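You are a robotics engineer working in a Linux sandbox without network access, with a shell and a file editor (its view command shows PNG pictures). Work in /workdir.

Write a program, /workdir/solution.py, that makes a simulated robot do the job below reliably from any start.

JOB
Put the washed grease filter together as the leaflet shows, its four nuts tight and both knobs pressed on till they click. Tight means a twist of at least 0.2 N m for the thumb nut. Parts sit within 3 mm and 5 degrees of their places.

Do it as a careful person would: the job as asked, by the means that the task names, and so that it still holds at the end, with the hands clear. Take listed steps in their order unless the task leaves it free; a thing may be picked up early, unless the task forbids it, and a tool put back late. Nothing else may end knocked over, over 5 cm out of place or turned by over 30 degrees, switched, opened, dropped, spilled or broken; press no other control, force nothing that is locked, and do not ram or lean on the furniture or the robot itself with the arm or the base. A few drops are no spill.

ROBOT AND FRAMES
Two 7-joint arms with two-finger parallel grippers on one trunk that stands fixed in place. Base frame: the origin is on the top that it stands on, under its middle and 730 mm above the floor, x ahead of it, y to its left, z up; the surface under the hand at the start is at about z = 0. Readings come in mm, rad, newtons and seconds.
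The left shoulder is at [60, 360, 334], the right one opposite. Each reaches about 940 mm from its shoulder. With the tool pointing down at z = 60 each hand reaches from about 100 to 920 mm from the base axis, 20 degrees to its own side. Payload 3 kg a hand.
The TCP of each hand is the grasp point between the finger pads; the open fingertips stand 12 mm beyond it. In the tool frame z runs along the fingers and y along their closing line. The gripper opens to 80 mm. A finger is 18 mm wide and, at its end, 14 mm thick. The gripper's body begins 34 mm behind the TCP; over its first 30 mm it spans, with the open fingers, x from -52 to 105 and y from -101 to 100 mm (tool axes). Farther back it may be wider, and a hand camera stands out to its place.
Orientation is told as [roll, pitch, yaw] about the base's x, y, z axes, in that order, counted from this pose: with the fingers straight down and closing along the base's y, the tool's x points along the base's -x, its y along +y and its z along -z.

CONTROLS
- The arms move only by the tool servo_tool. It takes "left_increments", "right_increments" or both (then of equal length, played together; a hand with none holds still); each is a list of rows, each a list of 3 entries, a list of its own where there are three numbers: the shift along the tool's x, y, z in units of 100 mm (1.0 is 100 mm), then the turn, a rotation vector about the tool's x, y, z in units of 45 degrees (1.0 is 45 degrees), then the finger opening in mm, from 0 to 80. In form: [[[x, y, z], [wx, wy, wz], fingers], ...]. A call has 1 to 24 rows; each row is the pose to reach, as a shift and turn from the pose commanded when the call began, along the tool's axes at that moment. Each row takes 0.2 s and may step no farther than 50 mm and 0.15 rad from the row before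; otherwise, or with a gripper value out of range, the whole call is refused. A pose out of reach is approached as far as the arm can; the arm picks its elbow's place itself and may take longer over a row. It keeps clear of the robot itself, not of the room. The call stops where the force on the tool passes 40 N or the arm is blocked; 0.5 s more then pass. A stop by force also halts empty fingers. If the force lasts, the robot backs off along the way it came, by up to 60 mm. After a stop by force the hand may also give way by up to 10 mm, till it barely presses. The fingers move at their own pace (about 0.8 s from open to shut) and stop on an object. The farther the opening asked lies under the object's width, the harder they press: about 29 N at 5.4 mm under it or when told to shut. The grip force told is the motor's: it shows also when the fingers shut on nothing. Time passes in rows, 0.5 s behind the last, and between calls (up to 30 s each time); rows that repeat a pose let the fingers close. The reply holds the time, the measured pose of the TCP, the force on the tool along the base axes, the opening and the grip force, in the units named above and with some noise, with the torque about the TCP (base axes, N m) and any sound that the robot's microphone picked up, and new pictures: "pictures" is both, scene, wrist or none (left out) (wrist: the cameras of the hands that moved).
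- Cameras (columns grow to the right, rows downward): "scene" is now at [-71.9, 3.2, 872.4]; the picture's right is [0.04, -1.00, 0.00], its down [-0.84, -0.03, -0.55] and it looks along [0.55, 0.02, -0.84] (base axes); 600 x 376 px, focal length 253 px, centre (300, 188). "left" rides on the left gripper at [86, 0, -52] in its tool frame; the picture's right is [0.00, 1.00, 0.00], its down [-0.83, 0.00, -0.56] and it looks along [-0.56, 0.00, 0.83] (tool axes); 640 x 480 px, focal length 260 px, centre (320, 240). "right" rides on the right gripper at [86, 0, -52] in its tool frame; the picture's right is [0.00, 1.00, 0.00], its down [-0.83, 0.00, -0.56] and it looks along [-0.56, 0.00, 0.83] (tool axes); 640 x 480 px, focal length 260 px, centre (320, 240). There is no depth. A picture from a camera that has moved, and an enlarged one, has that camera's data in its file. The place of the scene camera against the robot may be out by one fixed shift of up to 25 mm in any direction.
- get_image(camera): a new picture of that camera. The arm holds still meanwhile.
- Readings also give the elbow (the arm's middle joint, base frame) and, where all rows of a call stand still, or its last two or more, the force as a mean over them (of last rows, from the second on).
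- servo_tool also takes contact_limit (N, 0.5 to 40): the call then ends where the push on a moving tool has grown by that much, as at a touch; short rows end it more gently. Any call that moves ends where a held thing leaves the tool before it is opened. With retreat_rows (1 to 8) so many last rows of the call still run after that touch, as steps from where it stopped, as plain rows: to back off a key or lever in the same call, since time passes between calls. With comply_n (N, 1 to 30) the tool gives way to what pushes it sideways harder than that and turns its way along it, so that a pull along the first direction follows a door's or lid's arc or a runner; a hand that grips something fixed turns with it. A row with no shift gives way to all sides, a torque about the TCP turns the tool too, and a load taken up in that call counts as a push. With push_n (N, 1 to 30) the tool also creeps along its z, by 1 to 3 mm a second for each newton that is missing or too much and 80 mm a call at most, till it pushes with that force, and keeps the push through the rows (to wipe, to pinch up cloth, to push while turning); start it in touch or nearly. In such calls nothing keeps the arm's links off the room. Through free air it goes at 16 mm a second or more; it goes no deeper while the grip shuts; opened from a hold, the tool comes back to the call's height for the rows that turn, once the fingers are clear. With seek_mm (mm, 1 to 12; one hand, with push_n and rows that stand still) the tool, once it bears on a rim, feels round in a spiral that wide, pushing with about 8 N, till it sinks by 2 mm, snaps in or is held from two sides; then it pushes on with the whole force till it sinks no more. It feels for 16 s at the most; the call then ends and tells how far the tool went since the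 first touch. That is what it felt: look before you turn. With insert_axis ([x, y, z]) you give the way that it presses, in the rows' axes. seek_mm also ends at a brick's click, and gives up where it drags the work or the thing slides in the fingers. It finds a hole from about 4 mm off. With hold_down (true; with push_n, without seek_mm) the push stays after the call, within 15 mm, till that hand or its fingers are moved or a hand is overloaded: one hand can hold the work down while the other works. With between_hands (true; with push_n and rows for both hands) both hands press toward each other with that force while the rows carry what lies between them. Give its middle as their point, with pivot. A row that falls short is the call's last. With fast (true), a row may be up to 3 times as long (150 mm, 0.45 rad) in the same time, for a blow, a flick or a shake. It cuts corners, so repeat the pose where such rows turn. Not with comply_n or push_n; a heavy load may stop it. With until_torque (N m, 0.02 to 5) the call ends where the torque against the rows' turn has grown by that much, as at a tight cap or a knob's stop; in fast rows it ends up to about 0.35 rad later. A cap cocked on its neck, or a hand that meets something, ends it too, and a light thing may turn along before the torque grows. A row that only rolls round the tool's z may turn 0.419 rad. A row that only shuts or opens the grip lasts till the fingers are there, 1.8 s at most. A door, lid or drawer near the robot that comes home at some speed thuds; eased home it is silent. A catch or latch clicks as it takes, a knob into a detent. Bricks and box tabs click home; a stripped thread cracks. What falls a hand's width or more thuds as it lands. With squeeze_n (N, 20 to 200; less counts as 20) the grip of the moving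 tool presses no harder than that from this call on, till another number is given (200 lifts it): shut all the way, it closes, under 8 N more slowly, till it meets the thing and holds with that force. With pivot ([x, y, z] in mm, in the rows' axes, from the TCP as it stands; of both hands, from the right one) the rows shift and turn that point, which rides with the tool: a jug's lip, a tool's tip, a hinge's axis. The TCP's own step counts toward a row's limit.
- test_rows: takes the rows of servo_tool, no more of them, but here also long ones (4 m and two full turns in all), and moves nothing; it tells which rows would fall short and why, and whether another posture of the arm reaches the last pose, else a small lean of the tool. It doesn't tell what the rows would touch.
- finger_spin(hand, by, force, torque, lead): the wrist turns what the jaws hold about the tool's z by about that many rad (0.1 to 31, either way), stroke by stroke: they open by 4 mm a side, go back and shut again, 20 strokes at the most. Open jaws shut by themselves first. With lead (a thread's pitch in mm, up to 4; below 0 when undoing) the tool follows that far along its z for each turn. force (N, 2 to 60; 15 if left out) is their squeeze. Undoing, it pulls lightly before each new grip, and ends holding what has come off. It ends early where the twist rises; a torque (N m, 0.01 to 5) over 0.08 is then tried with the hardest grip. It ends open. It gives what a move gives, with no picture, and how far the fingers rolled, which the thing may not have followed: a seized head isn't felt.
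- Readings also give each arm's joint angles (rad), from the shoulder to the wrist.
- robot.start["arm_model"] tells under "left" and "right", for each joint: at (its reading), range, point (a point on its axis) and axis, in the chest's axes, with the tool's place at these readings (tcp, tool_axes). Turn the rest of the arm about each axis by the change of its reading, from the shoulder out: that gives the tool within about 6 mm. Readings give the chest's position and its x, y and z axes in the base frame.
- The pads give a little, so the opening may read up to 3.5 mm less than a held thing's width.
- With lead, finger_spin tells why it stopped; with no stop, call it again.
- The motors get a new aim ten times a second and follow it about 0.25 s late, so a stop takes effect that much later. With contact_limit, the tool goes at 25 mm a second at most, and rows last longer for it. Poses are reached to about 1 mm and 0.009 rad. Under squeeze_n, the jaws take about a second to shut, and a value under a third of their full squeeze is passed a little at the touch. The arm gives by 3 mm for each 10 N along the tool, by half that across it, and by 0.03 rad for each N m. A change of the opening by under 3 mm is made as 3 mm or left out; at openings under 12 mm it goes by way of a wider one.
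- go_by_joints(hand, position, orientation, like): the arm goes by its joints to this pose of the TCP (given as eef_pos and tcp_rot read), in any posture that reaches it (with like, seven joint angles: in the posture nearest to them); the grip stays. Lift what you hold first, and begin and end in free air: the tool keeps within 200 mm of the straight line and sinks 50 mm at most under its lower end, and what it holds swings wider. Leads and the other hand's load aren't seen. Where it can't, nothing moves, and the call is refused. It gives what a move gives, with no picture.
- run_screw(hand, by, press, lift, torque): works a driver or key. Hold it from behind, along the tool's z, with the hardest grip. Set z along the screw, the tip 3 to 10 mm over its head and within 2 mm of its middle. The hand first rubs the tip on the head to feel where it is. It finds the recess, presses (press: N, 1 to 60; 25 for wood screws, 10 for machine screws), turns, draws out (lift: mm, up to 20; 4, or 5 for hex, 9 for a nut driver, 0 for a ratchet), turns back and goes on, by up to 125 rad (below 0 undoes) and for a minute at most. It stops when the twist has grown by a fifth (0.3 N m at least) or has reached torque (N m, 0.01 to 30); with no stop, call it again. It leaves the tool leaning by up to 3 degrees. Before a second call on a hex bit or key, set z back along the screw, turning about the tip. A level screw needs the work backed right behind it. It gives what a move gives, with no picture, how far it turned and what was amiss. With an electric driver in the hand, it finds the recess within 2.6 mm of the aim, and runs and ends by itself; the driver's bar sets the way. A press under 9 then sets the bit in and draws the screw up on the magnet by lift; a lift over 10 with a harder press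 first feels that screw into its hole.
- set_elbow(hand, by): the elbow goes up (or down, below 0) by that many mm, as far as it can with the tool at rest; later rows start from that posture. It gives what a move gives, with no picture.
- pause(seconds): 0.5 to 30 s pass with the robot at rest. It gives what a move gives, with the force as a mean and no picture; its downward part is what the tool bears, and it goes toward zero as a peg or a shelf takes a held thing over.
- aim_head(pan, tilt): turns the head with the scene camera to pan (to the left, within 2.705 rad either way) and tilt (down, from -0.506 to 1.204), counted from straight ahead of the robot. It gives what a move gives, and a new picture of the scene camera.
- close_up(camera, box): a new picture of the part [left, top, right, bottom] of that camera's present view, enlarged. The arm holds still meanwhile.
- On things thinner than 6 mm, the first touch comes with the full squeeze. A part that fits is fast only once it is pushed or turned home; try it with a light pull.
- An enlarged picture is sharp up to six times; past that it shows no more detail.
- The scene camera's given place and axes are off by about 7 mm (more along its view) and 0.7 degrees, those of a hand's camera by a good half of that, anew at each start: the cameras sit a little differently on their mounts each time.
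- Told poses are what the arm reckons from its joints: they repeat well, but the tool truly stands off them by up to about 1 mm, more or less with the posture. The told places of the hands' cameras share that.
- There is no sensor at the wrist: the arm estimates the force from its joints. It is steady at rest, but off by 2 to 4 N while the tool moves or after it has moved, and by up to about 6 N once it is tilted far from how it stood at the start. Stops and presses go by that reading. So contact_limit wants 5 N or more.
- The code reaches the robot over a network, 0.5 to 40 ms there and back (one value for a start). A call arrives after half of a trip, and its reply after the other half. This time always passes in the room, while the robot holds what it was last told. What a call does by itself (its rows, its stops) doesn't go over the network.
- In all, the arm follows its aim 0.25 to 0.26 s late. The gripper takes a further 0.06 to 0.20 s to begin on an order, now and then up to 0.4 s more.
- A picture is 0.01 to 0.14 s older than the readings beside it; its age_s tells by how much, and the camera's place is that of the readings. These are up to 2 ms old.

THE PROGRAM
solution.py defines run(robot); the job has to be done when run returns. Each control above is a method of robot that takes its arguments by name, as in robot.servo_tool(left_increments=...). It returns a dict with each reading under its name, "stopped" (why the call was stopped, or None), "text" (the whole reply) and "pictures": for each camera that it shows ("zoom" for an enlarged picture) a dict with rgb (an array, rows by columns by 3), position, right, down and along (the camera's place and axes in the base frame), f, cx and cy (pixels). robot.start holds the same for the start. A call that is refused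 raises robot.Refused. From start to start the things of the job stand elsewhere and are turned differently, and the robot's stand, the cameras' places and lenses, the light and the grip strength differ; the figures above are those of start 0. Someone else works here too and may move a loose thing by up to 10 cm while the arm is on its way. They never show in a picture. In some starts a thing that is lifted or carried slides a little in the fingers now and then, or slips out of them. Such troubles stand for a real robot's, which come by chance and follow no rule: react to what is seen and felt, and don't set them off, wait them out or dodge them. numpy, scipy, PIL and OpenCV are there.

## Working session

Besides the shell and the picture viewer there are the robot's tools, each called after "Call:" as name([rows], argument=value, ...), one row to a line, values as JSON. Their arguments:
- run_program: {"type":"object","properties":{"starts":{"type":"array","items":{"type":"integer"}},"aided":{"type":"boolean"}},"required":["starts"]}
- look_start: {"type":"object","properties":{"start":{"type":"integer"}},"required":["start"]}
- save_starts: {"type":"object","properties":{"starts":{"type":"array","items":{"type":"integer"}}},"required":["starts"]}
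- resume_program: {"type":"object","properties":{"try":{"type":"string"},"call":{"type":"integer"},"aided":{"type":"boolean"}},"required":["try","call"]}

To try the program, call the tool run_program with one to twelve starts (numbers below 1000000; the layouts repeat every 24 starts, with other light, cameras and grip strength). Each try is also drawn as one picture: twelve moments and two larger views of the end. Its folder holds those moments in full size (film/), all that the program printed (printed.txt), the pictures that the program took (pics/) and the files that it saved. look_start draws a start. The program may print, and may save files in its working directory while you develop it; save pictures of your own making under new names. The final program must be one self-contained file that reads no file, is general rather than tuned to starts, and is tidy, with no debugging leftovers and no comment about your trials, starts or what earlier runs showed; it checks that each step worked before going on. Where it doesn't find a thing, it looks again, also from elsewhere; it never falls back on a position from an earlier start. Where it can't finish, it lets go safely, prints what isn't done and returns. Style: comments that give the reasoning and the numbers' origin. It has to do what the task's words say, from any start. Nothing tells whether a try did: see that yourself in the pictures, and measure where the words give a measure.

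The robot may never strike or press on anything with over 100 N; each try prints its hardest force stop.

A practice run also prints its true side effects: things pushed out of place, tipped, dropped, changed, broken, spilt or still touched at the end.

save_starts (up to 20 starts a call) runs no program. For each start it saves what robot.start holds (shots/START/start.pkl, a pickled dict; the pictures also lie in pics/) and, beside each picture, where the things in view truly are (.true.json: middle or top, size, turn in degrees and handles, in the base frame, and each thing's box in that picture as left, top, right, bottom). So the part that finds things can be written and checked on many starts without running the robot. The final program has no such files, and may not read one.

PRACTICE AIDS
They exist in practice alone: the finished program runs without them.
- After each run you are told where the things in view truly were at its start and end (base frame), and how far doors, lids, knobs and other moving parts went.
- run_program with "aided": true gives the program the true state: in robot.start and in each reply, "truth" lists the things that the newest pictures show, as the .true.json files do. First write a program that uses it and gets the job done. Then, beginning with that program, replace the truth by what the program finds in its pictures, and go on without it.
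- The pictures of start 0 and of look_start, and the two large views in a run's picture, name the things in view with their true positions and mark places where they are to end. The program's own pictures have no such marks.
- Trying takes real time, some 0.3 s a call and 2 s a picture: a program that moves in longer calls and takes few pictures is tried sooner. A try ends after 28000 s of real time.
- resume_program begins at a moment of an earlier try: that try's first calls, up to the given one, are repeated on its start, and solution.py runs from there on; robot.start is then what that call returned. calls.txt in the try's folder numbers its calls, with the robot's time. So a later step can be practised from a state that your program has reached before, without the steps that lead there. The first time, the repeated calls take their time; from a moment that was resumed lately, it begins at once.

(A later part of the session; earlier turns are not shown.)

Call:
run_program(starts=[2,5,8,3])

```text
start 2: the program ran to its end; ended at 802 s after 464 calls; force stops 2, the hardest at 44 N; side effects: none; picture: runs/020_start2/film.png
truly, at the start (base frame, mm): filter frame middle [440.0, 10.0, 37.0], turned 90.0 degrees; short baffle middle [632.0, -248.0, 16.0], turned 180.0 degrees; short baffle middle [580.0, -407.0, 16.0], turned -120.0 degrees; short baffle middle [500.0, -248.0, 16.0], turned -180.0 degrees; short baffle middle [434.0, -248.0, 16.0], turned 180.0 degrees; short baffle middle [368.0, -248.0, 16.0], turned 180.0 degrees; long baffle middle [600.0, 282.0, 16.0], turned 180.0 degrees; long baffle middle [530.0, 282.0, 16.0], turned 180.0 degrees; long baffle middle [460.0, 282.0, 16.0], turned 180.0 degrees; long baffle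 middle [349.0, 373.0, 16.0], turned 139.0 degrees; clamp bar middle [635.0, 10.0, 18.0], turned 90.0 degrees; clamp bar middle [579.0, 10.0, 18.0], turned 90.0 degrees; lifting knob middle [350.0, -354.0, 20.0], turned -174.0 degrees; lifting knob middle [413.0, -348.0, 20.0], turned -152.0 degrees; thumb nut middle [579.0, 402.0, 16.0], turned 144.0 degrees; thumb nut middle [458.0, 459.0, 16.0], turned 101.0 degrees
truly, at the end (base frame, mm): filter frame middle [440.0, 10.0, 37.0], turned 90.0 degrees; short baffle middle [475.0, -267.0, 23.0], turned 97.0 degrees; short baffle middle [447.0, 13.0, 32.0], turned -180.0 degrees; short baffle middle [472.0, -191.0, 34.0], turned 137.0 degrees; short baffle middle [441.0, -101.0, 24.0], turned -90.0 degrees; short baffle middle [447.0, 12.0, 16.0], turned 180.0 degrees; long baffle middle [600.0, 282.0, 16.0], turned 180.0 degrees; long baffle middle [530.0, 282.0, 16.0], turned 180.0 degrees; long baffle middle [460.0, 282.0, 16.0], turned 180.0 degrees; long baffle middle [349.0, 373.0, 16.0], turned 139.0 degrees; clamp bar middle [635.0, 10.0, 18.0], turned 90.0 degrees; clamp bar middle [579.0, 10.0, 18.0], turned 90.0 degrees; lifting knob middle [350.0, -354.0, 20.0], turned -174.0 degrees; lifting knob middle [413.0, -348.0, 20.0], turned -152.0 degrees; thumb nut middle [579.0, 402.0, 16.0], turned 144.0 degrees; thumb nut middle [458.0, 459.0, 16.0], turned 101.0 degrees
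 -0.6|-0.4 0.1 0.0) in hand (-0.0 -16.6 18.4 gap 2.0
   k 105 1447 frame 0.72 256 (-0.4 -0.1 0.9|0.1 0.1 -0.1) q3 0.05 elbow 607
   k 106 1452 load 0.69 (-0.7 -0.1 -0.6|-0.2 5.4 0.0) in hand (0.9 -16.6 17.8| gap 2.0
   k 107 1452 frame 0.7 215 (0.0 -0.4 0.0|-0.0 -0.0 -0.0) q3 0.03 elbow 600
   k 108 1452 seated stopped in row 8 (right hand): the force on the tool changed by as much as was asked; the commanded pose now lies on the row's line, as far along as the tool got [1.6, -1.3, 0.1] (-0.1 0.9 16.1|0.1 0.0 0.1)
1457 load 0.64 (-0.4 0.1 -0.0|-0.1 0.6 0.3) in hand (0.8 -16.5 17.8| gap 2.0
   k 109 1457 frame 0.67 237 (0.0 0.1 -0.1|0.0 0.0 -0.0) q3 -0.15 elbow 606
   k 110 1461 load 0.64 (-0.6 -0.0 0.1|0.1 5.8 -0.1) in hand (2.0 -16.6 17.8| gap 2.0
   k 111 1461 frame 0.55 212 (0.1 0.0 -0.2|0.0 -0.0 0.1) q3 -0.19 elbow 600
   k 112 1461 seated stopped in row 8 (right hand): the force on the tool changed by as much as was asked; the commanded pose now lies on the row's line, as far along as the tool got [1.4, -1.2, 1.2] (-1.6 0.4 16.2|-0.1 0.4 0.1)
1465 load 0.67 (0.3 -0.1 -0.2|-0.1 -0.1 -0.0) in hand (2.2 -16.7 17.6| gap 2.0
   k 113 1465 frame 0.46 213 (0.2 0.6 -0.4|0.1 0.0 0.0) q3 -0.45 elbow 601
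   k 114 1470 load 0.61 (-0.3 0.1 -0.2|0.0 5.7 -0.0) in hand (3.6 -16.6 17.1| gap 2.0
   k 115 1470 frame 0.51 209 (-0.8 -0.9 0.5|-0.2 -0.1 -0.3) q3 -0.46 elbow 594
   k 116 1470 seated stopped in row 7 (right hand): the force on the tool changed by as much as was asked; the commanded pose now lies on the row's line, as far along as the tool got [-0.1, -2.2, -0.7] (0.5 0.6 16.5|-0.1 0.3 0.1)
Trying again: the short baffle doesn't go in.
1474 aside (463.6 -234.5 28.1|26.1 -7.0 148.0) part (469.8 -218.9 10.8|3.0 0.1 149.6)
1546 parts [('clr', 0.73, 578, 9, 12), ('knb', 0.48, 411, -348, 24), ('knb', 0.47, 348, -354, 24), ('she', 0.4, 474, -268, 16), ('she', 0.15, 472, -188, 16)]
1562 parts [('loe', 0.87, 460, 284, 16), ('tht', 0.82, 578, 405, 19), ('loe', 0.8, 348, 375, 15), ('tht', 0.79, 653, 269, 19), ('loe', 0.77, 529, 284, 16), ('loe', 0.76, 599, 285, 16), ('tht', 0.73, 456, 461, 19), ('clr', 0.73, 578, 9, 12), ('clr', 0.58, 636, 12, 12), ('knb', 0.48, 411, -348, 24), ('tht', 0.48, 642, 483, 13), ('knb', 0.47, 348, -354, 24), ('she', 0.4, 474, -268, 16)]
Not done: short baffle, short baffle, short baffle, short baffle, short baffle, long baffle, long baffle, long baffle, long baffle, clamp bar, clamp bar, thumb nut, thumb nut, thumb nut, thumb nut, knob, knob.

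start 5: the program ran to its end; ended at 2458 s after 945 calls; force stops 0; side effects: none; picture: runs/020_start5/film.png
truly, at the start (base frame, mm): filter frame middle [445.0, 29.0, 37.0], turned 90.0 degrees; short baffle middle [637.0, -229.0, 16.0], turned 180.0 degrees; short baffle middle [571.0, -229.0, 16.0], turned 180.0 degrees; short baffle middle [505.0, -229.0, 16.0], turned 180.0 degrees; short baffle middle [439.0, -229.0, 16.0], turned 180.0 degrees; short baffle middle [357.0, -382.0, 16.0], turned -45.0 degrees; long baffle middle [606.0, 301.0, 16.0], turned 180.0 degrees; long baffle middle [536.0, 301.0, 16.0], turned 180.0 degrees; long baffle middle [466.0, 301.0, 16.0], turned 180.0 degrees; long baffle middle [396.0, 302.0, 16.0], turned 180.0 degrees; clamp bar middle [640.0, 29.0, 18.0], turned 90.0 degrees; clamp bar middle [584.0, 29.0, 18.0], turned 90.0 degrees; lifting knob middle [486.0, -399.0, 20.0], turned -170.0 degrees; lifting knob middle [647.0, -373.0, 20.0], turned -100.0 degrees; thumb nut middle [495.0, 434.0, 16.0], turned -177.0 degrees; thumb nut middle [666.0, 380.0, 16.0], turned 15.0 degrees
truly, at the end (base frame, mm): filter frame middle [445.0, 29.0, 37.0], turned 90.0 degrees; short baffle middle [446.0, 85.0, 24.0], turned -90.0 degrees; short baffle middle [445.0, -27.0, 24.0], turned 90.0 degrees; short baffle middle [445.0, 141.0, 24.0], turned 90.0 degrees; short baffle middle [446.0, -83.0, 24.0], turned -90.0 degrees; short baffle middle [445.0, 29.0, 24.0], turned -90.0 degrees; long baffle middle [445.0, 57.0, 32.0], turned -90.0 degrees; long baffle middle [446.0, 2.0, 32.0], turned -90.0 degrees; long baffle middle [445.0, -54.0, 32.0], turned -90.0 degrees; long baffle middle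 [446.0, 114.0, 32.0], turned -90.0 degrees; clamp bar middle [518.0, 30.0, 50.0], turned 90.0 degrees; clamp bar middle [372.0, 31.0, 50.0], turned 90.0 degrees; lifting knob middle [486.0, -399.0, 20.0], turned -170.0 degrees; lifting knob middle [647.0, -373.0, 20.0], turned -100.0 degrees; thumb nut middle [495.0, 434.0, 16.0], turned -177.0 degrees; thumb nut middle [666.0, 380.0, 16.0], turned 15.0 degrees
as found.
4702 parts [('knb', 0.7, 648, -375, 24), ('knb', 0.68, 486, -401, 24), ('tht', 0.2, 696, 227, 12)]
4716 parts [('tht', 0.82, 495, 435, 19), ('tht', 0.78, 349, 225, 19), ('tht', 0.71, 666, 382, 19), ('knb', 0.7, 648, -375, 24), ('knb', 0.68, 486, -401, 24), ('tht', 0.46, 313, 418, 12)]
4759 parts [('tht', 0.82, 495, 435, 19), ('knb', 0.8, 649, -375, 25), ('tht', 0.78, 349, 225, 19), ('tht', 0.71, 666, 382, 19), ('knb', 0.7, 487, -400, 24), ('tht', 0.46, 313, 418, 12)]
4788 parts [('tht', 0.86, 350, 225, 19), ('tht', 0.82, 495, 435, 19), ('knb', 0.8, 649, -375, 25), ('tht', 0.74, 666, 381, 19), ('knb', 0.7, 487, -400, 24), ('tht', 0.59, 313, 417, 12)]
4821 parts [('tht', 0.86, 350, 225, 19), ('tht', 0.82, 495, 435, 19), ('knb', 0.8, 649, -375, 25), ('tht', 0.77, 665, 383, 19), ('knb', 0.7, 487, -400, 24), ('tht', 0.59, 313, 417, 12), ('clr', 0.15, 689, 205, 13)]
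4855 parts [('tht', 0.86, 350, 225, 19), ('knb', 0.83, 486, -401, 24), ('tht', 0.82, 495, 435, 19), ('knb', 0.8, 649, -375, 25), ('tht', 0.77, 665, 383, 19), ('tht', 0.59, 313, 417, 12), ('clr', 0.15, 689, 205, 13)]
4883 parts [('tht', 0.86, 350, 225, 19), ('knb', 0.83, 486, -401, 24), ('tht', 0.82, 495, 435, 19), ('knb', 0.8, 649, -375, 25), ('tht', 0.77, 665, 383, 19), ('tht', 0.59, 313, 417, 12), ('clr', 0.15, 689, 205, 13)]
4919 parts [('tht', 0.86, 350, 225, 19), ('knb', 0.83, 486, -401, 24), ('tht', 0.82, 495, 435, 19), ('knb', 0.81, 648, -374, 25), ('tht', 0.77, 665, 383, 19), ('tht', 0.59, 313, 417, 12), ('clr', 0.15, 689, 205, 13)]
4953 parts [('tht', 0.86, 350, 225, 19), ('knb', 0.83, 486, -401, 24), ('tht', 0.82, 495, 435, 19), ('knb', 0.81, 648, -374, 25), ('tht', 0.77, 665, 383, 19), ('tht', 0.59, 313, 417, 12)]
4983 parts [('tht', 0.86, 350, 225, 19), ('knb', 0.83, 486, -401, 24), ('tht', 0.82, 495, 435, 19), ('knb', 0.81, 648, -374, 25), ('tht', 0.77, 665, 383, 19), ('tht', 0.59, 313, 417, 12)]
5016 parts [('tht', 0.86, 350, 225, 19), ('knb', 0.83, 486, -401, 24), ('tht', 0.82, 495, 435, 19), ('knb', 0.81, 648, -374, 25), ('tht', 0.77, 665, 383, 19), ('tht', 0.59, 313, 417, 12)]
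Trying again: no clamp bar was found.
5068 parts [('knb', 0.72, 648, -375, 25), ('knb', 0.67, 487, -400, 25), ('tht', 0.21, 699, 231, 13)]
5085 parts [('tht', 0.93, 349, 225, 19), ('tht', 0.84, 495, 436, 19), ('knb', 0.72, 648, -375, 25), ('tht', 0.69, 665, 382, 19), ('knb', 0.67, 487, -400, 25), ('tht', 0.49, 313, 418, 12)]
Not done: clamp bar, thumb nut, thumb nut, thumb nut, thumb nut, knob, knob.

start 8: the program ran to its end; ended at 2764 s after 1074 calls; force stops 0; side effects: none; picture: runs/020_start8/film.png
truly, at the start (base frame, mm): filter frame middle [435.0, -87.0, 37.0], turned 90.0 degrees; short baffle middle [628.0, -345.0, 16.0], turned -180.0 degrees; short baffle middle [577.0, -516.0, 16.0], turned -171.0 degrees; short baffle middle [531.0, -359.0, 16.0], turned -177.0 degrees; short baffle middle [430.0, -345.0, 16.0], turned -180.0 degrees; short baffle middle [364.0, -346.0, 16.0], turned -180.0 degrees; long baffle middle [594.0, 185.0, 16.0], turned -180.0 degrees; long baffle middle [524.0, 185.0, 16.0], turned -180.0 degrees; long baffle middle [454.0, 185.0, 16.0], turned -180.0 degrees; long baffle middle [384.0, 184.0, 16.0], turned -180.0 degrees; clamp bar middle [630.0, -87.0, 18.0], turned 90.0 degrees; clamp bar middle [574.0, -87.0, 18.0], turned 90.0 degrees; lifting knob middle [388.0, -488.0, 20.0], turned -37.0 degrees; lifting knob middle [266.0, -386.0, 12.0], turned 167.0 degrees; thumb nut middle [677.0, 199.0, 12.0], turned -5.0 degrees; thumb nut middle [514.0, 388.0, 13.0], turned -175.0 degrees
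truly, at the end (base frame, mm): filter frame middle [435.0, -87.0, 37.0], turned 90.0 degrees; short baffle middle [436.0, -32.0, 24.0], turned -90.0 degrees; short baffle middle [435.0, -87.0, 24.0], turned 90.0 degrees; short baffle middle [435.0, -143.0, 24.0], turned 90.0 degrees; short baffle middle [436.0, -199.0, 24.0], turned -90.0 degrees; short baffle middle [434.0, 25.0, 24.0], turned 90.0 degrees; long baffle middle [434.0, -60.0, 32.0], turned -90.0 degrees; long baffle middle [435.0, -116.0, 32.0], turned -90.0 degrees; long baffle middle [435.0, -171.0, 32.0], turned -90.0 degrees; long baffle middle [434.0, -4.0, 32.0], turned -90.0 degrees; clamp bar middle [509.0, -88.0, 50.0], turned 90.0 degrees; clamp bar middle [361.0, -89.0, 50.0], turned 90.0 degrees; lifting knob middle [388.0, -488.0, 20.0], turned -37.0 degrees; lifting knob middle [266.0, -386.0, 12.0], turned 167.0 degrees; thumb nut middle [677.0, 199.0, 12.0], turned -5.0 degrees; thumb nut middle [514.0, 388.0, 13.0], turned -175.0 degrees
9), ('knb', 0.81, 266, -386, 7), ('knb', 0.79, 387, -489, 24), ('tht', 0.62, 511, 390, 12), ('tht', 0.48, 677, 198, 13)]
Trying again: no clamp bar was found.
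5305 parts [('knb', 0.75, 266, -386, 7), ('knb', 0.62, 386, -489, 24), ('tht', 0.17, 681, 201, 10)]
5322 parts [('tht', 0.89, 430, 331, 19), ('tht', 0.85, 642, 263, 19), ('knb', 0.75, 266, -386, 7), ('knb', 0.62, 386, -489, 24), ('tht', 0.46, 511, 391, 12), ('tht', 0.32, 673, 200, 21)]
5370 parts [('tht', 0.89, 430, 331, 19), ('tht', 0.85, 642, 263, 19), ('knb', 0.77, 267, -386, 7), ('knb', 0.62, 386, -489, 24), ('tht', 0.46, 511, 391, 12), ('tht', 0.32, 673, 200, 21)]
5405 parts [('tht', 0.89, 430, 331, 19), ('tht', 0.85, 642, 263, 19), ('knb', 0.77, 267, -386, 7), ('knb', 0.62, 386, -489, 24), ('tht', 0.56, 512, 391, 12), ('tht', 0.32, 672, 199, 20)]
5436 parts [('tht', 0.89, 430, 331, 19), ('tht', 0.85, 642, 263, 19), ('knb', 0.77, 267, -386, 7), ('knb', 0.62, 386, -489, 24), ('tht', 0.56, 512, 391, 12), ('tht', 0.32, 672, 199, 20)]
5462 parts [('tht', 0.89, 430, 331, 19), ('tht', 0.85, 642, 263, 19), ('knb', 0.81, 386, -489, 24), ('knb', 0.77, 267, -386, 7), ('tht', 0.56, 512, 391, 12), ('tht', 0.32, 672, 199, 20)]
5493 parts [('tht', 0.89, 430, 331, 19), ('tht', 0.85, 642, 263, 19), ('knb', 0.81, 386, -489, 24), ('knb', 0.77, 267, -386, 7), ('tht', 0.58, 511, 391, 12), ('tht', 0.43, 675, 198, 20)]
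5523 parts [('tht', 0.89, 430, 331, 19), ('tht', 0.85, 642, 263, 19), ('knb', 0.81, 267, -386, 7), ('knb', 0.81, 386, -489, 24), ('tht', 0.58, 511, 391, 12), ('tht', 0.43, 675, 198, 20)]
5554 parts [('tht', 0.89, 430, 331, 19), ('tht', 0.85, 642, 263, 19), ('knb', 0.81, 267, -386, 7), ('knb', 0.81, 386, -489, 24), ('tht', 0.58, 511, 391, 12), ('tht', 0.43, 675, 198, 20)]
5587 parts [('tht', 0.89, 430, 331, 19), ('tht', 0.85, 642, 263, 19), ('knb', 0.81, 267, -386, 7), ('knb', 0.81, 386, -489, 24), ('tht', 0.58, 511, 391, 12), ('tht', 0.43, 675, 198, 20)]
5618 parts [('tht', 0.89, 430, 331, 19), ('tht', 0.85, 642, 263, 19), ('knb', 0.81, 267, -386, 7), ('knb', 0.81, 386, -489, 24), ('tht', 0.58, 511, 391, 12), ('tht', 0.5, 678, 198, 13)]
Trying again: no clamp bar was found.
5662 parts [('knb', 0.74, 266, -386, 7), ('knb', 0.63, 386, -489, 24)]
5679 parts [('tht', 0.9, 430, 331, 19), ('tht', 0.82, 642, 263, 19), ('knb', 0.74, 266, -386, 7), ('knb', 0.63, 386, -489, 24), ('tht', 0.44, 511, 391, 12), ('tht', 0.34, 673, 200, 21)]
Not done: clamp bar, thumb nut, thumb nut, thumb nut, thumb nut, knob, knob.

start 3: the program ran to its end; ended at 1336 s after 857 calls; force stops 0; side effects: none; picture: runs/020_start3/film.png
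truly, at the start (base frame, mm): filter frame middle [499.0, -154.0, 37.0], turned 90.0 degrees; short baffle middle [693.0, -411.0, 16.0], turned -180.0 degrees; short baffle middle [627.0, -411.0, 16.0], turned -180.0 degrees; short baffle middle [534.0, -573.0, 16.0], turned 1.0 degrees; short baffle middle [495.0, -412.0, 16.0], turned -180.0 degrees; short baffle middle [429.0, -413.0, 16.0], turned -180.0 degrees; long baffle middle [657.0, 119.0, 16.0], turned -180.0 degrees; long baffle middle [587.0, 119.0, 16.0], turned -180.0 degrees; long baffle middle [517.0, 118.0, 16.0], turned -180.0 degrees; long baffle middle [412.0, 127.0, 16.0], turned 173.0 degrees; clamp bar middle [694.0, -153.0, 18.0], turned 90.0 degrees; clamp bar middle [638.0, -153.0, 18.0], turned 90.0 degrees; lifting knob middle [670.0, -532.0, 20.0], turned 63.0 degrees; lifting knob middle [435.0, -575.0, 20.0], turned -126.0 degrees; thumb nut middle [707.0, 266.0, 16.0], turned -163.0 degrees; thumb nut middle [367.0, 280.0, 13.0], turned 4.0 degrees
truly, at the end (base frame, mm): filter frame middle [499.0, -154.0, 37.0], turned 90.0 degrees; short baffle middle [499.0, -98.0, 24.0], turned 90.0 degrees; short baffle middle [499.0, -210.0, 24.0], turned 90.0 degrees; short baffle middle [499.0, -154.0, 24.0], turned -90.0 degrees; short baffle middle [499.0, -267.0, 24.0], turned 90.0 degrees; short baffle middle [499.0, -42.0, 24.0], turned 90.0 degrees; long baffle middle [657.0, 119.0, 16.0], turned -180.0 degrees; long baffle middle [498.0, -71.0, 32.0], turned -90.0 degrees; long baffle middle [500.0, -238.0, 32.0], turned 90.0 degrees; long baffle middle [452.0, 91.0, 16.0], turned 119.0 degrees; clamp bar middle [694.0, -153.0, 18.0], turned 90.0 degrees; clamp bar middle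 [638.0, -153.0, 18.0], turned 90.0 degrees; lifting knob middle [670.0, -532.0, 20.0], turned 63.0 degrees; lifting knob middle [435.0, -575.0, 20.0], turned -126.0 degrees; thumb nut middle [707.0, 266.0, 16.0], turned -163.0 degrees; thumb nut middle [367.0, 280.0, 13.0], turned 4.0 degrees
0.2|0.1 -0.3 0.0) in hand (-1.1 -0.3 15.5| gap 35.9
   k 235 2581 frame 0.75 171 (0.7 0.6 0.1|-0.0 0.1 -0.2) q3 0.81 elbow 500
   k 236 2597 load 0.85 (0.6 -0.0 -0.7|-0.0 2.7 -0.2) in hand (0.3 -0.3 14.8|0 gap 35.9
   k 237 2597 frame 0.74 139 (-0.1 0.0 0.1|0.0 0.0 -0.0) q3 0.76 elbow 498
   k 238 2597 seated stopped in row 13 (left hand): the force on the tool changed by as much as was asked; the commanded pose now lies on the row's line, as far along as the tool got [-0.7, -1.6, 1.4] (-2.1 -0.1 15.8|0.2 -0.9 0.3)
2603 load 0.88 (3.5 0.2 0.3|0.1 0.6 -0.0) in hand (3.9 -0.1 15.0|0 gap 35.9
   k 239 2603 frame 0.73 159 (-0.3 -0.2 -0.2|-0.0 -0.0 0.0) q3 0.81 elbow 496
   k 240 2616 load 0.88 (0.3 0.1 -0.7|-0.0 2.1 0.0) in hand (4.8 0.0 14.2|0. gap 35.9
   k 241 2616 frame 0.73 130 (0.1 -0.1 0.0|0.0 0.1 -0.0) q3 0.78 elbow 494
   k 242 2616 seated stopped in row 13 (left hand): the force on the tool changed by as much as was asked; the commanded pose now lies on the row's line, as far along as the tool got [-1.0, -2.2, -1.8] (-1.9 0.9 16.1|0.1 -0.9 0.2)
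2622 load 0.8 (-4.7 0.1 0.7|0.4 0.7 0.0) in hand (0.2 0.0 14.8|0. gap 35.9
   k 243 2622 frame 0.64 146 (-0.1 -0.1 0.1|-0.0 -0.1 0.1) q3 0.83 elbow 492
   k 244 2638 load 0.78 (-0.1 -0.2 -0.4|-0.5 3.4 0.0) in hand (1.0 -0.0 14.3|0 gap 35.9
   k 245 2638 frame 0.69 138 (0.1 -0.4 -0.0|0.0 0.1 -0.1) q3 0.8 elbow 486
   k 246 2638 seated stopped in row 13 (left hand): the force on the tool changed by as much as was asked; the commanded pose now lies on the row's line, as far along as the tool got [-0.5, -3.0, 0.1] (-1.7 -0.1 16.0|0.1 -0.0 0.1)
Trying again: the long baffle doesn't go in.
2644 aside (452.9 91.2 23.6|-13.1 -3.5 -149.5) part (451.6 90.4 9.3|-1.2 -0.1 -149.9)
2679 untwisted [-0.2, 0.0, 0.5, 2.0, -0.0, 1.1, 0.0] (-0.0 0.0 -0.1|-0.2 0.1 0.1)
2705 parts [('loe', 0.77, 452, 90, 16), ('clr', 0.72, 638, -153, 12), ('clr', 0.7, 694, -153, 12), ('tht', 0.7, 705, 217, 19), ('knb', 0.69, 669, -533, 24), ('knb', 0.69, 434, -576, 24), ('loe', 0.6, 658, 117, 16), ('tht', 0.16, 740, 224, 13)]
2715 parts [('loe', 0.77, 656, 121, 16), ('loe', 0.77, 452, 90, 16), ('clr', 0.72, 638, -153, 12), ('tht', 0.71, 706, 268, 19), ('tht', 0.7, 703, 220, 19), ('clr', 0.7, 694, -153, 12), ('knb', 0.69, 669, -533, 24), ('knb', 0.69, 434, -576, 24), ('tht', 0.64, 621, 250, 19), ('tht', 0.44, 363, 281, 12)]
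Not done: long baffle, long baffle, long baffle, clamp bar, clamp bar, thumb nut, thumb nut, thumb nut, thumb nut, knob, knob.
```

```bash
cd /workdir; wc -l src/*.py; ls runs | tail -20
```

```text
   83 src/10_head.py
  260 src/20_shapes.py
  147 src/30_vision.py
  313 src/40_find.py
  210 src/50_arm.py
  220 src/60_plan.py
  514 src/70_job.py
 1747 total
008_start7
008_start8
008_start9
009_start8
010_start8
011_start8
012_start8
013_start1
013_start2
013_start5
014_start1
015_start1
016_start1
017_start1
018_start1
019_start1
020_start2
020_start3
020_start5
020_start8
```

```bash
cd /workdir; cat src/10_head.py src/20_shapes.py
```

```text
"""Put the grease filter together as its leaflet shows.

The leaflet's order: five short baffles, open side up, between the teeth of the lower ledges;
four long baffles, open side down, over the teeth of the upper ledges; two clamp bars over the
studs; four thumb nuts, collar down; two knobs on the bars' pins.

Every part is found by fitting its edges to pictures of the hand cameras. The fits leave about
1 mm of play, so a held part and the frame are measured together, by the same camera, just
before the part goes in: what is wrong with that camera's place then drops out.

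Units are mm, rad and N. A pose is a 4 x 4 matrix, in the base frame unless said otherwise.
"""
import functools
import heapq

import cv2
import numpy as np
from scipy.optimize import linprog
from scipy.spatial.transform import Rotation

X, Y, Z = np.eye(3)


# ---------------------------------------------------------------------------------- poses

def pose(axes=np.eye(3), place=(0, 0, 0)):
    matrix = np.eye(4)
    matrix[:3, :3] = axes
    matrix[:3, 3] = place
    return matrix


def shift(x=0.0, y=0.0, z=0.0):
    return pose(place=(x, y, z))


def turn(vector):
    return pose(Rotation.from_rotvec(vector).as_matrix())


def turn_of(matrix):
    return Rotation.from_matrix(matrix[:3, :3]).as_rotvec()


def inverse(matrix):
    return pose(matrix[:3, :3].T, -matrix[:3, 3] @ matrix[:3, :3])


def apply(matrix, points):
    return np.asarray(points, float) @ matrix[:3, :3].T + matrix[:3, 3]


def length(vector):
    return float(np.linalg.norm(vector))


def unit(vector):
    return vector / np.maximum(np.linalg.norm(vector, axis=-1, keepdims=True), 1e-9)


def angle_between(a, b):
    return float(np.arccos(np.clip(unit(a) @ unit(b), -1, 1)))


def swing(a, b):
    """The smallest turn that takes direction a to direction b."""
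    axis = np.cross(a, b)
    return turn((unit(axis) if length(axis) > 1e-9 else X) * angle_between(a, b))


def heading(vector):
    return float(np.arctan2(vector[1], vector[0]))


def wrap(angle):
    return (angle + np.pi) % (2 * np.pi) - np.pi


def turned_about(matrix, point, change):
    """The pose after a turn, given in the base's axes, about a point."""
    return shift(*point) @ change @ shift(*-np.asarray(point)) @ matrix


# --------------------------------------------------------------------------------- shapes

class Shape:
    """A thing in its own axes: boxes and upright cylinders that fill it, and its sharp edges."""

    def __init__(self, name, step, middle=(0, 0, 0)):
        self.name, self.step, self.middle = name, step, np.array(middle, float)
        self.boxes, self.cylinders, self.barrels = np.zeros((0, 2, 3)), [], []
        self.points, self.tangents = np.zeros((0, 3)), np.zeros((0, 3))

    def add_box(self, corner, opposite):
        self.boxes = np.r_[self.boxes, [np.sort([corner, opposite], axis=0)]]

    def add_cylinder(self, x, y, radius, low, high, outlined=True):
        self.cylinders.append((x, y, radius, low, high))
        if outlined:
            self.barrels.append(self.cylinders[-1])

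    def line(self, start, end, step=None):
        start, end = np.array(start, float), np.array(end, float)
        count = max(1, round(length(end - start) / (step or self.step)))
        along = (np.arange(count)[:, None] + 0.5) / count
        return start + along * (end - start), np.tile(unit(end - start), (count, 1))

    def add_edge(self, points, tangents):
        self.points, self.tangents = np.r_[self.points, points], np.r_[self.tangents, tangents]

    def add_line(self, start, end, step=None):
        self.add_edge(*self.line(start, end, step))

    def add_ring(self, x, y, radius, z):
        angles = np.linspace(0, 2 * np.pi, max(12, round(5 * radius)), endpoint=False)
        cos, sin = np.cos(angles), np.sin(angles)
        self.add_edge(np.c_[x + radius * cos, y + radius * sin, z + 0 * cos],
                      np.c_[-sin, cos, 0 * cos])

    def add_prism(self, section, half_length):
        """The edges of a section in (y, z) that is drawn out along x. The ends are sampled
        more closely, since they alone tell where the prism is along its length."""
        for first, second in zip(section, section[1:] + section[:1]):
            self.add_line((-half_length, *first), (half_length, *first))
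            for x in (-half_length, half_length):
                self.add_line((x, *first), (x, *second), 2.0)

    def edges_seen_from(self, eye):
        """Points and tangents of the edges and of the cylinders' outlines that an eye sees."""
        parts = [(self.points, self.tangents)]
        for x, y, radius, low, high in self.barrels:
            away = eye[:2] - (x, y)
            spread = np.arccos(min(1.0, radius / max(length(away), 1e-6)))
            for angle in heading(away) + np.array([-spread, spread]):
                foot = (x + radius * np.cos(angle), y + radius * np.sin(angle))
                parts.append(self.line((*foot, low), (*foot, high), 1.5))
        points, tangents = (np.vstack(column) for column in zip(*parts))
        seen = ~self.hides(points, eye)
        return points[seen], tangents[seen]

    def hides(self, points, eye, margin=-0.25):
        """Which sight lines pass through the body. It is shrunk a little by default, so that
        it doesn't hide the edges on its own face."""
        rays = eye - points
        rays[np.abs(rays) < 1e-6] = 1e-6
        first = (self.boxes[:, None, 0] - margin - points) / rays
        second = (self.boxes[:, None, 1] + margin - points) / rays
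        enter = np.maximum(np.minimum(first, second).max(axis=2), 0)
        hidden = (enter < np.minimum(np.maximum(first, second).min(axis=2), 1)).any(axis=0)
        square = (rays[:, :2] ** 2).sum(axis=1)
        for x, y, radius, low, high in self.cylinders:
            off = points[:, :2] - (x, y)
            nearest = -(off * rays[:, :2]).sum(axis=1) / square
            chord = nearest ** 2 - ((off ** 2).sum(axis=1) - (radius + margin) ** 2) / square
            chord = np.sqrt(np.maximum(chord, 0))
            caps = (np.array([[low - margin], [high + margin]]) - points[:, 2]) / rays[:, 2]
            enter = np.maximum(np.maximum(nearest - chord, caps.min(axis=0)), 0)
            hidden |= enter < np.minimum(nearest + chord, caps.max(axis=0))
        return hidden

    def distance(self, points):
        """How far the nearest of these points is from the body; below 0 inside it."""
        beyond = [np.maximum(self.boxes[:, None, 0] - points,
                             points - self.boxes[:, None, 1]).reshape(-1, 3)]
        for x, y, radius, low, high in self.cylinders:
            beyond.append(np.c_[np.hypot(*(points[:, :2] - (x, y)).T) - radius,
                                np.maximum(low - points[:, 2], points[:, 2] - high)])
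        return min(float((np.linalg.norm(np.maximum(out, 0), axis=1)
                          + np.minimum(out.max(axis=1), 0)).min(initial=1e3)) for out in beyond)


def separation(shape, place, other, other_place):
    """The distance between two bodies, as their edge points tell it; below 0 if they overlap."""
    relative = inverse(place) @ other_place
    return min(shape.distance(apply(relative, other.points)),
               other.distance(apply(inverse(relative), shape.points)))


# All sizes below are those of the parts themselves, measured in close-ups. A part's own z
# points up as it sits in the finished filter, and starts at its underside.
MAT_TOP = 8.0                     # the mat lies on the robot's own table, which is z = 0
PITCH = 56.0                      # from one baffle to the next
LOWER_LEDGE, UPPER_LEDGE, RIM = 8.0, 16.0, 32.0
STUD_X, STUD_Y, STUD_TOP = 142.0, 74.0, 58.0
BAFFLE_WIDTH, BAFFLE_HEIGHT, SHEET = 36.0, 16.0, 2.0
BAR_WIDTH, BAR_THICKNESS, PIN_TOP = 24.0, 9.0, 19.0
BAR_TOP = RIM + BAR_THICKNESS


def make_frame():
    """Its edges are bevelled, and so show up to 0.8 mm inside the true corners."""
    frame = Shape("frame", 7.0, (0, 0, RIM))
    for side in (-1, 1):
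        frame.add_box((131.2 * side, -95, 0), (151.5 * side, 95, RIM))
        frame.add_line((131.2 * side, -86, RIM), (131.2 * side, 86, RIM), 4.0)
        frame.add_line((151.5 * side, -95, RIM), (151.5 * side, 95, RIM), 4.0)
        frame.add_line((-131, 95 * side, 31.3), (131, 95 * side, 31.3))
        for inner, top in ((52.5, 7.2), (71.4, 15.2), (86.2, 31.3)):
            frame.add_box((-132, inner * side, 0), (132, 95 * side, top))
            frame.add_line((-131, inner * side, top), (131, inner * side, top))
        for x in PITCH * np.array([-1.5, -0.5, 0.5, 1.5]):
            for half, inner, outer, top in ((7.0, 54, 70.5, 16.5), (12.5, 72, 85.5, 24.7)):
                frame.add_box((x - half, inner * side, 0), (x + half, outer * side, top))
                for flank in (x - half, x + half):
                    frame.add_line((flank, inner * side, top), (flank, outer * side, top), 4.0)
        for x in (-STUD_X, STUD_X):
            frame.add_cylinder(x, STUD_Y * side, 2.9, RIM, STUD_TOP - 1)
            frame.add_ring(x, STUD_Y * side, 2.0, STUD_TOP)
    return frame


def make_baffle(name, size, open_up):
    baffle = Shape(name, 5.0, (0, 0, BAFFLE_HEIGHT / 2))
    baffle.size = np.array([size, BAFFLE_WIDTH, BAFFLE_HEIGHT])
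    outer, inner = BAFFLE_WIDTH / 2, BAFFLE_WIDTH / 2 - SHEET
    back, floor, lip = ((0, SHEET, BAFFLE_HEIGHT) if open_up
                        else (BAFFLE_HEIGHT, BAFFLE_HEIGHT - SHEET, 0))
    baffle.add_prism([(-outer, back), (outer, back), (outer, lip), (inner, lip), (inner, floor),
                      (-inner, floor), (-inner, lip), (-outer, lip)], size / 2)
    baffle.add_box((-size / 2, -outer, back), (size / 2, outer, floor))
    for side in (-1, 1):
        baffle.add_box((-size / 2, inner * side, back), (size / 2, outer * side, lip))
    return baffle


def make_bar(marks_only=False):
    """With marks_only, just those edges that tell where the bar is along its length."""
    bar = Shape("clamp bar", 6.0, (0, 0, BAR_THICKNESS / 2))
    bar.size = np.array([304, BAR_WIDTH, BAR_THICKNESS])
    half = BAR_WIDTH / 2
    bar.add_prism([(-half, 0), (half, 0), (half, BAR_THICKNESS), (-half, BAR_THICKNESS)], 152)
    bar.add_box((-152, -half, 0), (152, half, BAR_THICKNESS))
    bar.add_cylinder(0, 0, 3.8, BAR_THICKNESS, PIN_TOP - 1.2)
    for radius, z in ((3.8, BAR_THICKNESS), (4.2, PIN_TOP - 1.5), (3, PIN_TOP)):
        bar.add_ring(0, 0, radius, z)
    for x in (-STUD_X, STUD_X):
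        bar.add_ring(x, 0, 4, BAR_THICKNESS)
    if marks_only:
        across = np.abs(bar.tangents[:, 0]) < 0.9
        bar.points, bar.tangents, bar.barrels = bar.points[across], bar.tangents[across], []
    return bar


def make_nut():
    nut = Shape("thumb nut", 1.5, (0, 0, 10.5))
    nut.size, nut.lean = np.array([25.0, 25.0, 16.0]), 0.8    # at rest on rim and collar
    nut.add_cylinder(0, 0, 7.5, 0, 5.6)
    nut.add_cylinder(0, 0, 12.4, 5, 16)
    for radius, z in ((3.5, 0), (7.4, 0.2), (7.5, 5), (12.3, 5.2), (12.3, 15.8), (3.5, 16)):
        nut.add_ring(0, 0, radius, z)
    return nut


def make_knob():
    knob = Shape("knob", 1.5, (0, 0, 16.5))
    knob.size, knob.lean = np.array([27.0, 27.0, 24.0]), 1.15
    knob.add_cylinder(0, 0, 8, 0, 11)
    knob.add_cylinder(0, 0, 13.5, 12.5, 20.6)
    knob.add_cylinder(0, 0, 10.6, 10.5, 24, outlined=False)
    for radius, z in ((4.3, 0), (8, 0), (13.5, 12.5), (13.5, 20.6), (10.6, 24)):
        knob.add_ring(0, 0, radius, z)
    return knob


def make_leaflet():
    """An A3 sheet: y along its foot, z up its face, and its stand behind it at x < 0."""
    leaflet = Shape("leaflet", 8.0, (0, 0, 0))
    leaflet.add_box((-60, -210, 0), (0, 210, 297))
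    for y in (-210, 210):
        leaflet.add_line((0, y, 0), (0, y, 297))
    for z in (0, 297):
        leaflet.add_line((0, -210, z), (0, 210, z))
    for y in (-101, 0, 101):                    # the printed lines between its panels
        leaflet.add_line((0, y, 8), (0, y, 265))
    return leaflet


def make_mat():
    mat = Shape("mat", 10.0, (0, 0, MAT_TOP))
    mat.add_box((-175, -460, 0), (175, 460, MAT_TOP))
    for side in (-1, 1):
        mat.add_line((175 * side, -460, MAT_TOP), (175 * side, 460, MAT_TOP))
        mat.add_line((-175, 460 * side, MAT_TOP), (175, 460 * side, MAT_TOP), 5.0)
    return mat


def make_block(name, corner, opposite):
    block = Shape(name, 1.0)
    block.add_box(corner, opposite)
    return block


MAT, TABLE = make_mat(), make_block("table", (-2e3, -2e3, -500), (2e3, 2e3, 0))
FRAME_BLOCK = make_block("room of the frame", (-152, -95, 0), (152, 95, RIM))
FRAME, BAR, NUT, KNOB, LEAFLET = make_frame(), make_bar(), make_nut(), make_knob(), make_leaflet()
SHORT = make_baffle("short baffle", 140.0, open_up=True)
LONG = make_baffle("long baffle", 170.0, open_up=False)
BAR_MARKS = make_bar(marks_only=True)
ROUND = (NUT, KNOB)
LEAFLET_LEAN = shift(z=4) @ turn(-np.radians(30) * Y)


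HAND_CAMERA = pose(np.array([[0, 1, 0], [-0.8269, 0, -0.5623], [-0.5623, 0, 0.8269]]).T,
                   (86.36, 0, -52.06))          # as the readings tell it, in the tool's axes


@functools.lru_cache(maxsize=64)
def make_hand(opening, with_camera=True):
    """The gripper in the tool's axes, as the other hand's camera shows it from the side."""
    hand = Shape("hand", 12.0)
    for side in (-1, 1):
        for half, inner, outer, tip, root in ((9, 0, 14.3, 12, -5), (10, 0, 19.5, -5, -13),
                                              (10.5, 2, 25.5, -13, -34)):
            hand.add_box((-half, side * (opening / 2 + inner), root),
                         (half, side * (opening / 2 + outer), tip))
    hand.add_box((-22, -101, -46), (22, 101, -34))
    hand.add_box((-32, -104, -105), (32, 104, -46))
    hand.add_box((-52, -45, -105), (-32, 45, -42))         # the box opposite the camera
    hand.add_box((-55, -55, -290), (55, 55, -105))         # the wrist
    if with_camera:
        hand.add_box((74, -22, -78), (97, 22, -46))
        hand.add_box((30, -22, -88), (106, 22, -58))
    hand.points = np.array([(x, y, z) for box in hand.boxes
                            for x in box[:, 0] for y in box[:, 1] for z in box[:, 2]])
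    return hand


def make_finger_edges(opening):
    """The straight edges that a hand's camera sees of its own fingers, in the tool's axes,
    measured from how they move as the fingers open."""
    fingers = Shape("fingers", 1.0, HAND_CAMERA[:3, 3])
    for start, end in (((8.24, 9.53, 10.11), (8.60, 9.44, -2.08)),
                       ((9.05, 14.13, 8.83), (9.15, 14.21, -2.65)),
                       ((9.22, 15.14, -6.02), (10.29, 22.64, -18.97)),
                       ((8.65, 7.86, -6.17), (9.86, 15.43, -19.40)),
                       ((10.36, 25.20, -22.60), (10.41, 25.24, -29.10)),
                       ((10.16, 11.58, -24.00), (10.09, 11.52, -29.71)),
                       ((8.68, 7.31, -6.01), (8.48, 0.69, -5.86)),
                       ((-9.51, 6.31, -5.80), (-9.50, 0.61, -5.65)),
                       ((7.06, 10.34, 10.81), (6.09, 3.33, 11.41))):
        for side in (-1, 1):
            fingers.add_line(*((np.array([start, end]) + opening / 2 * Y) * (1, side, 1)))
    return fingers
```

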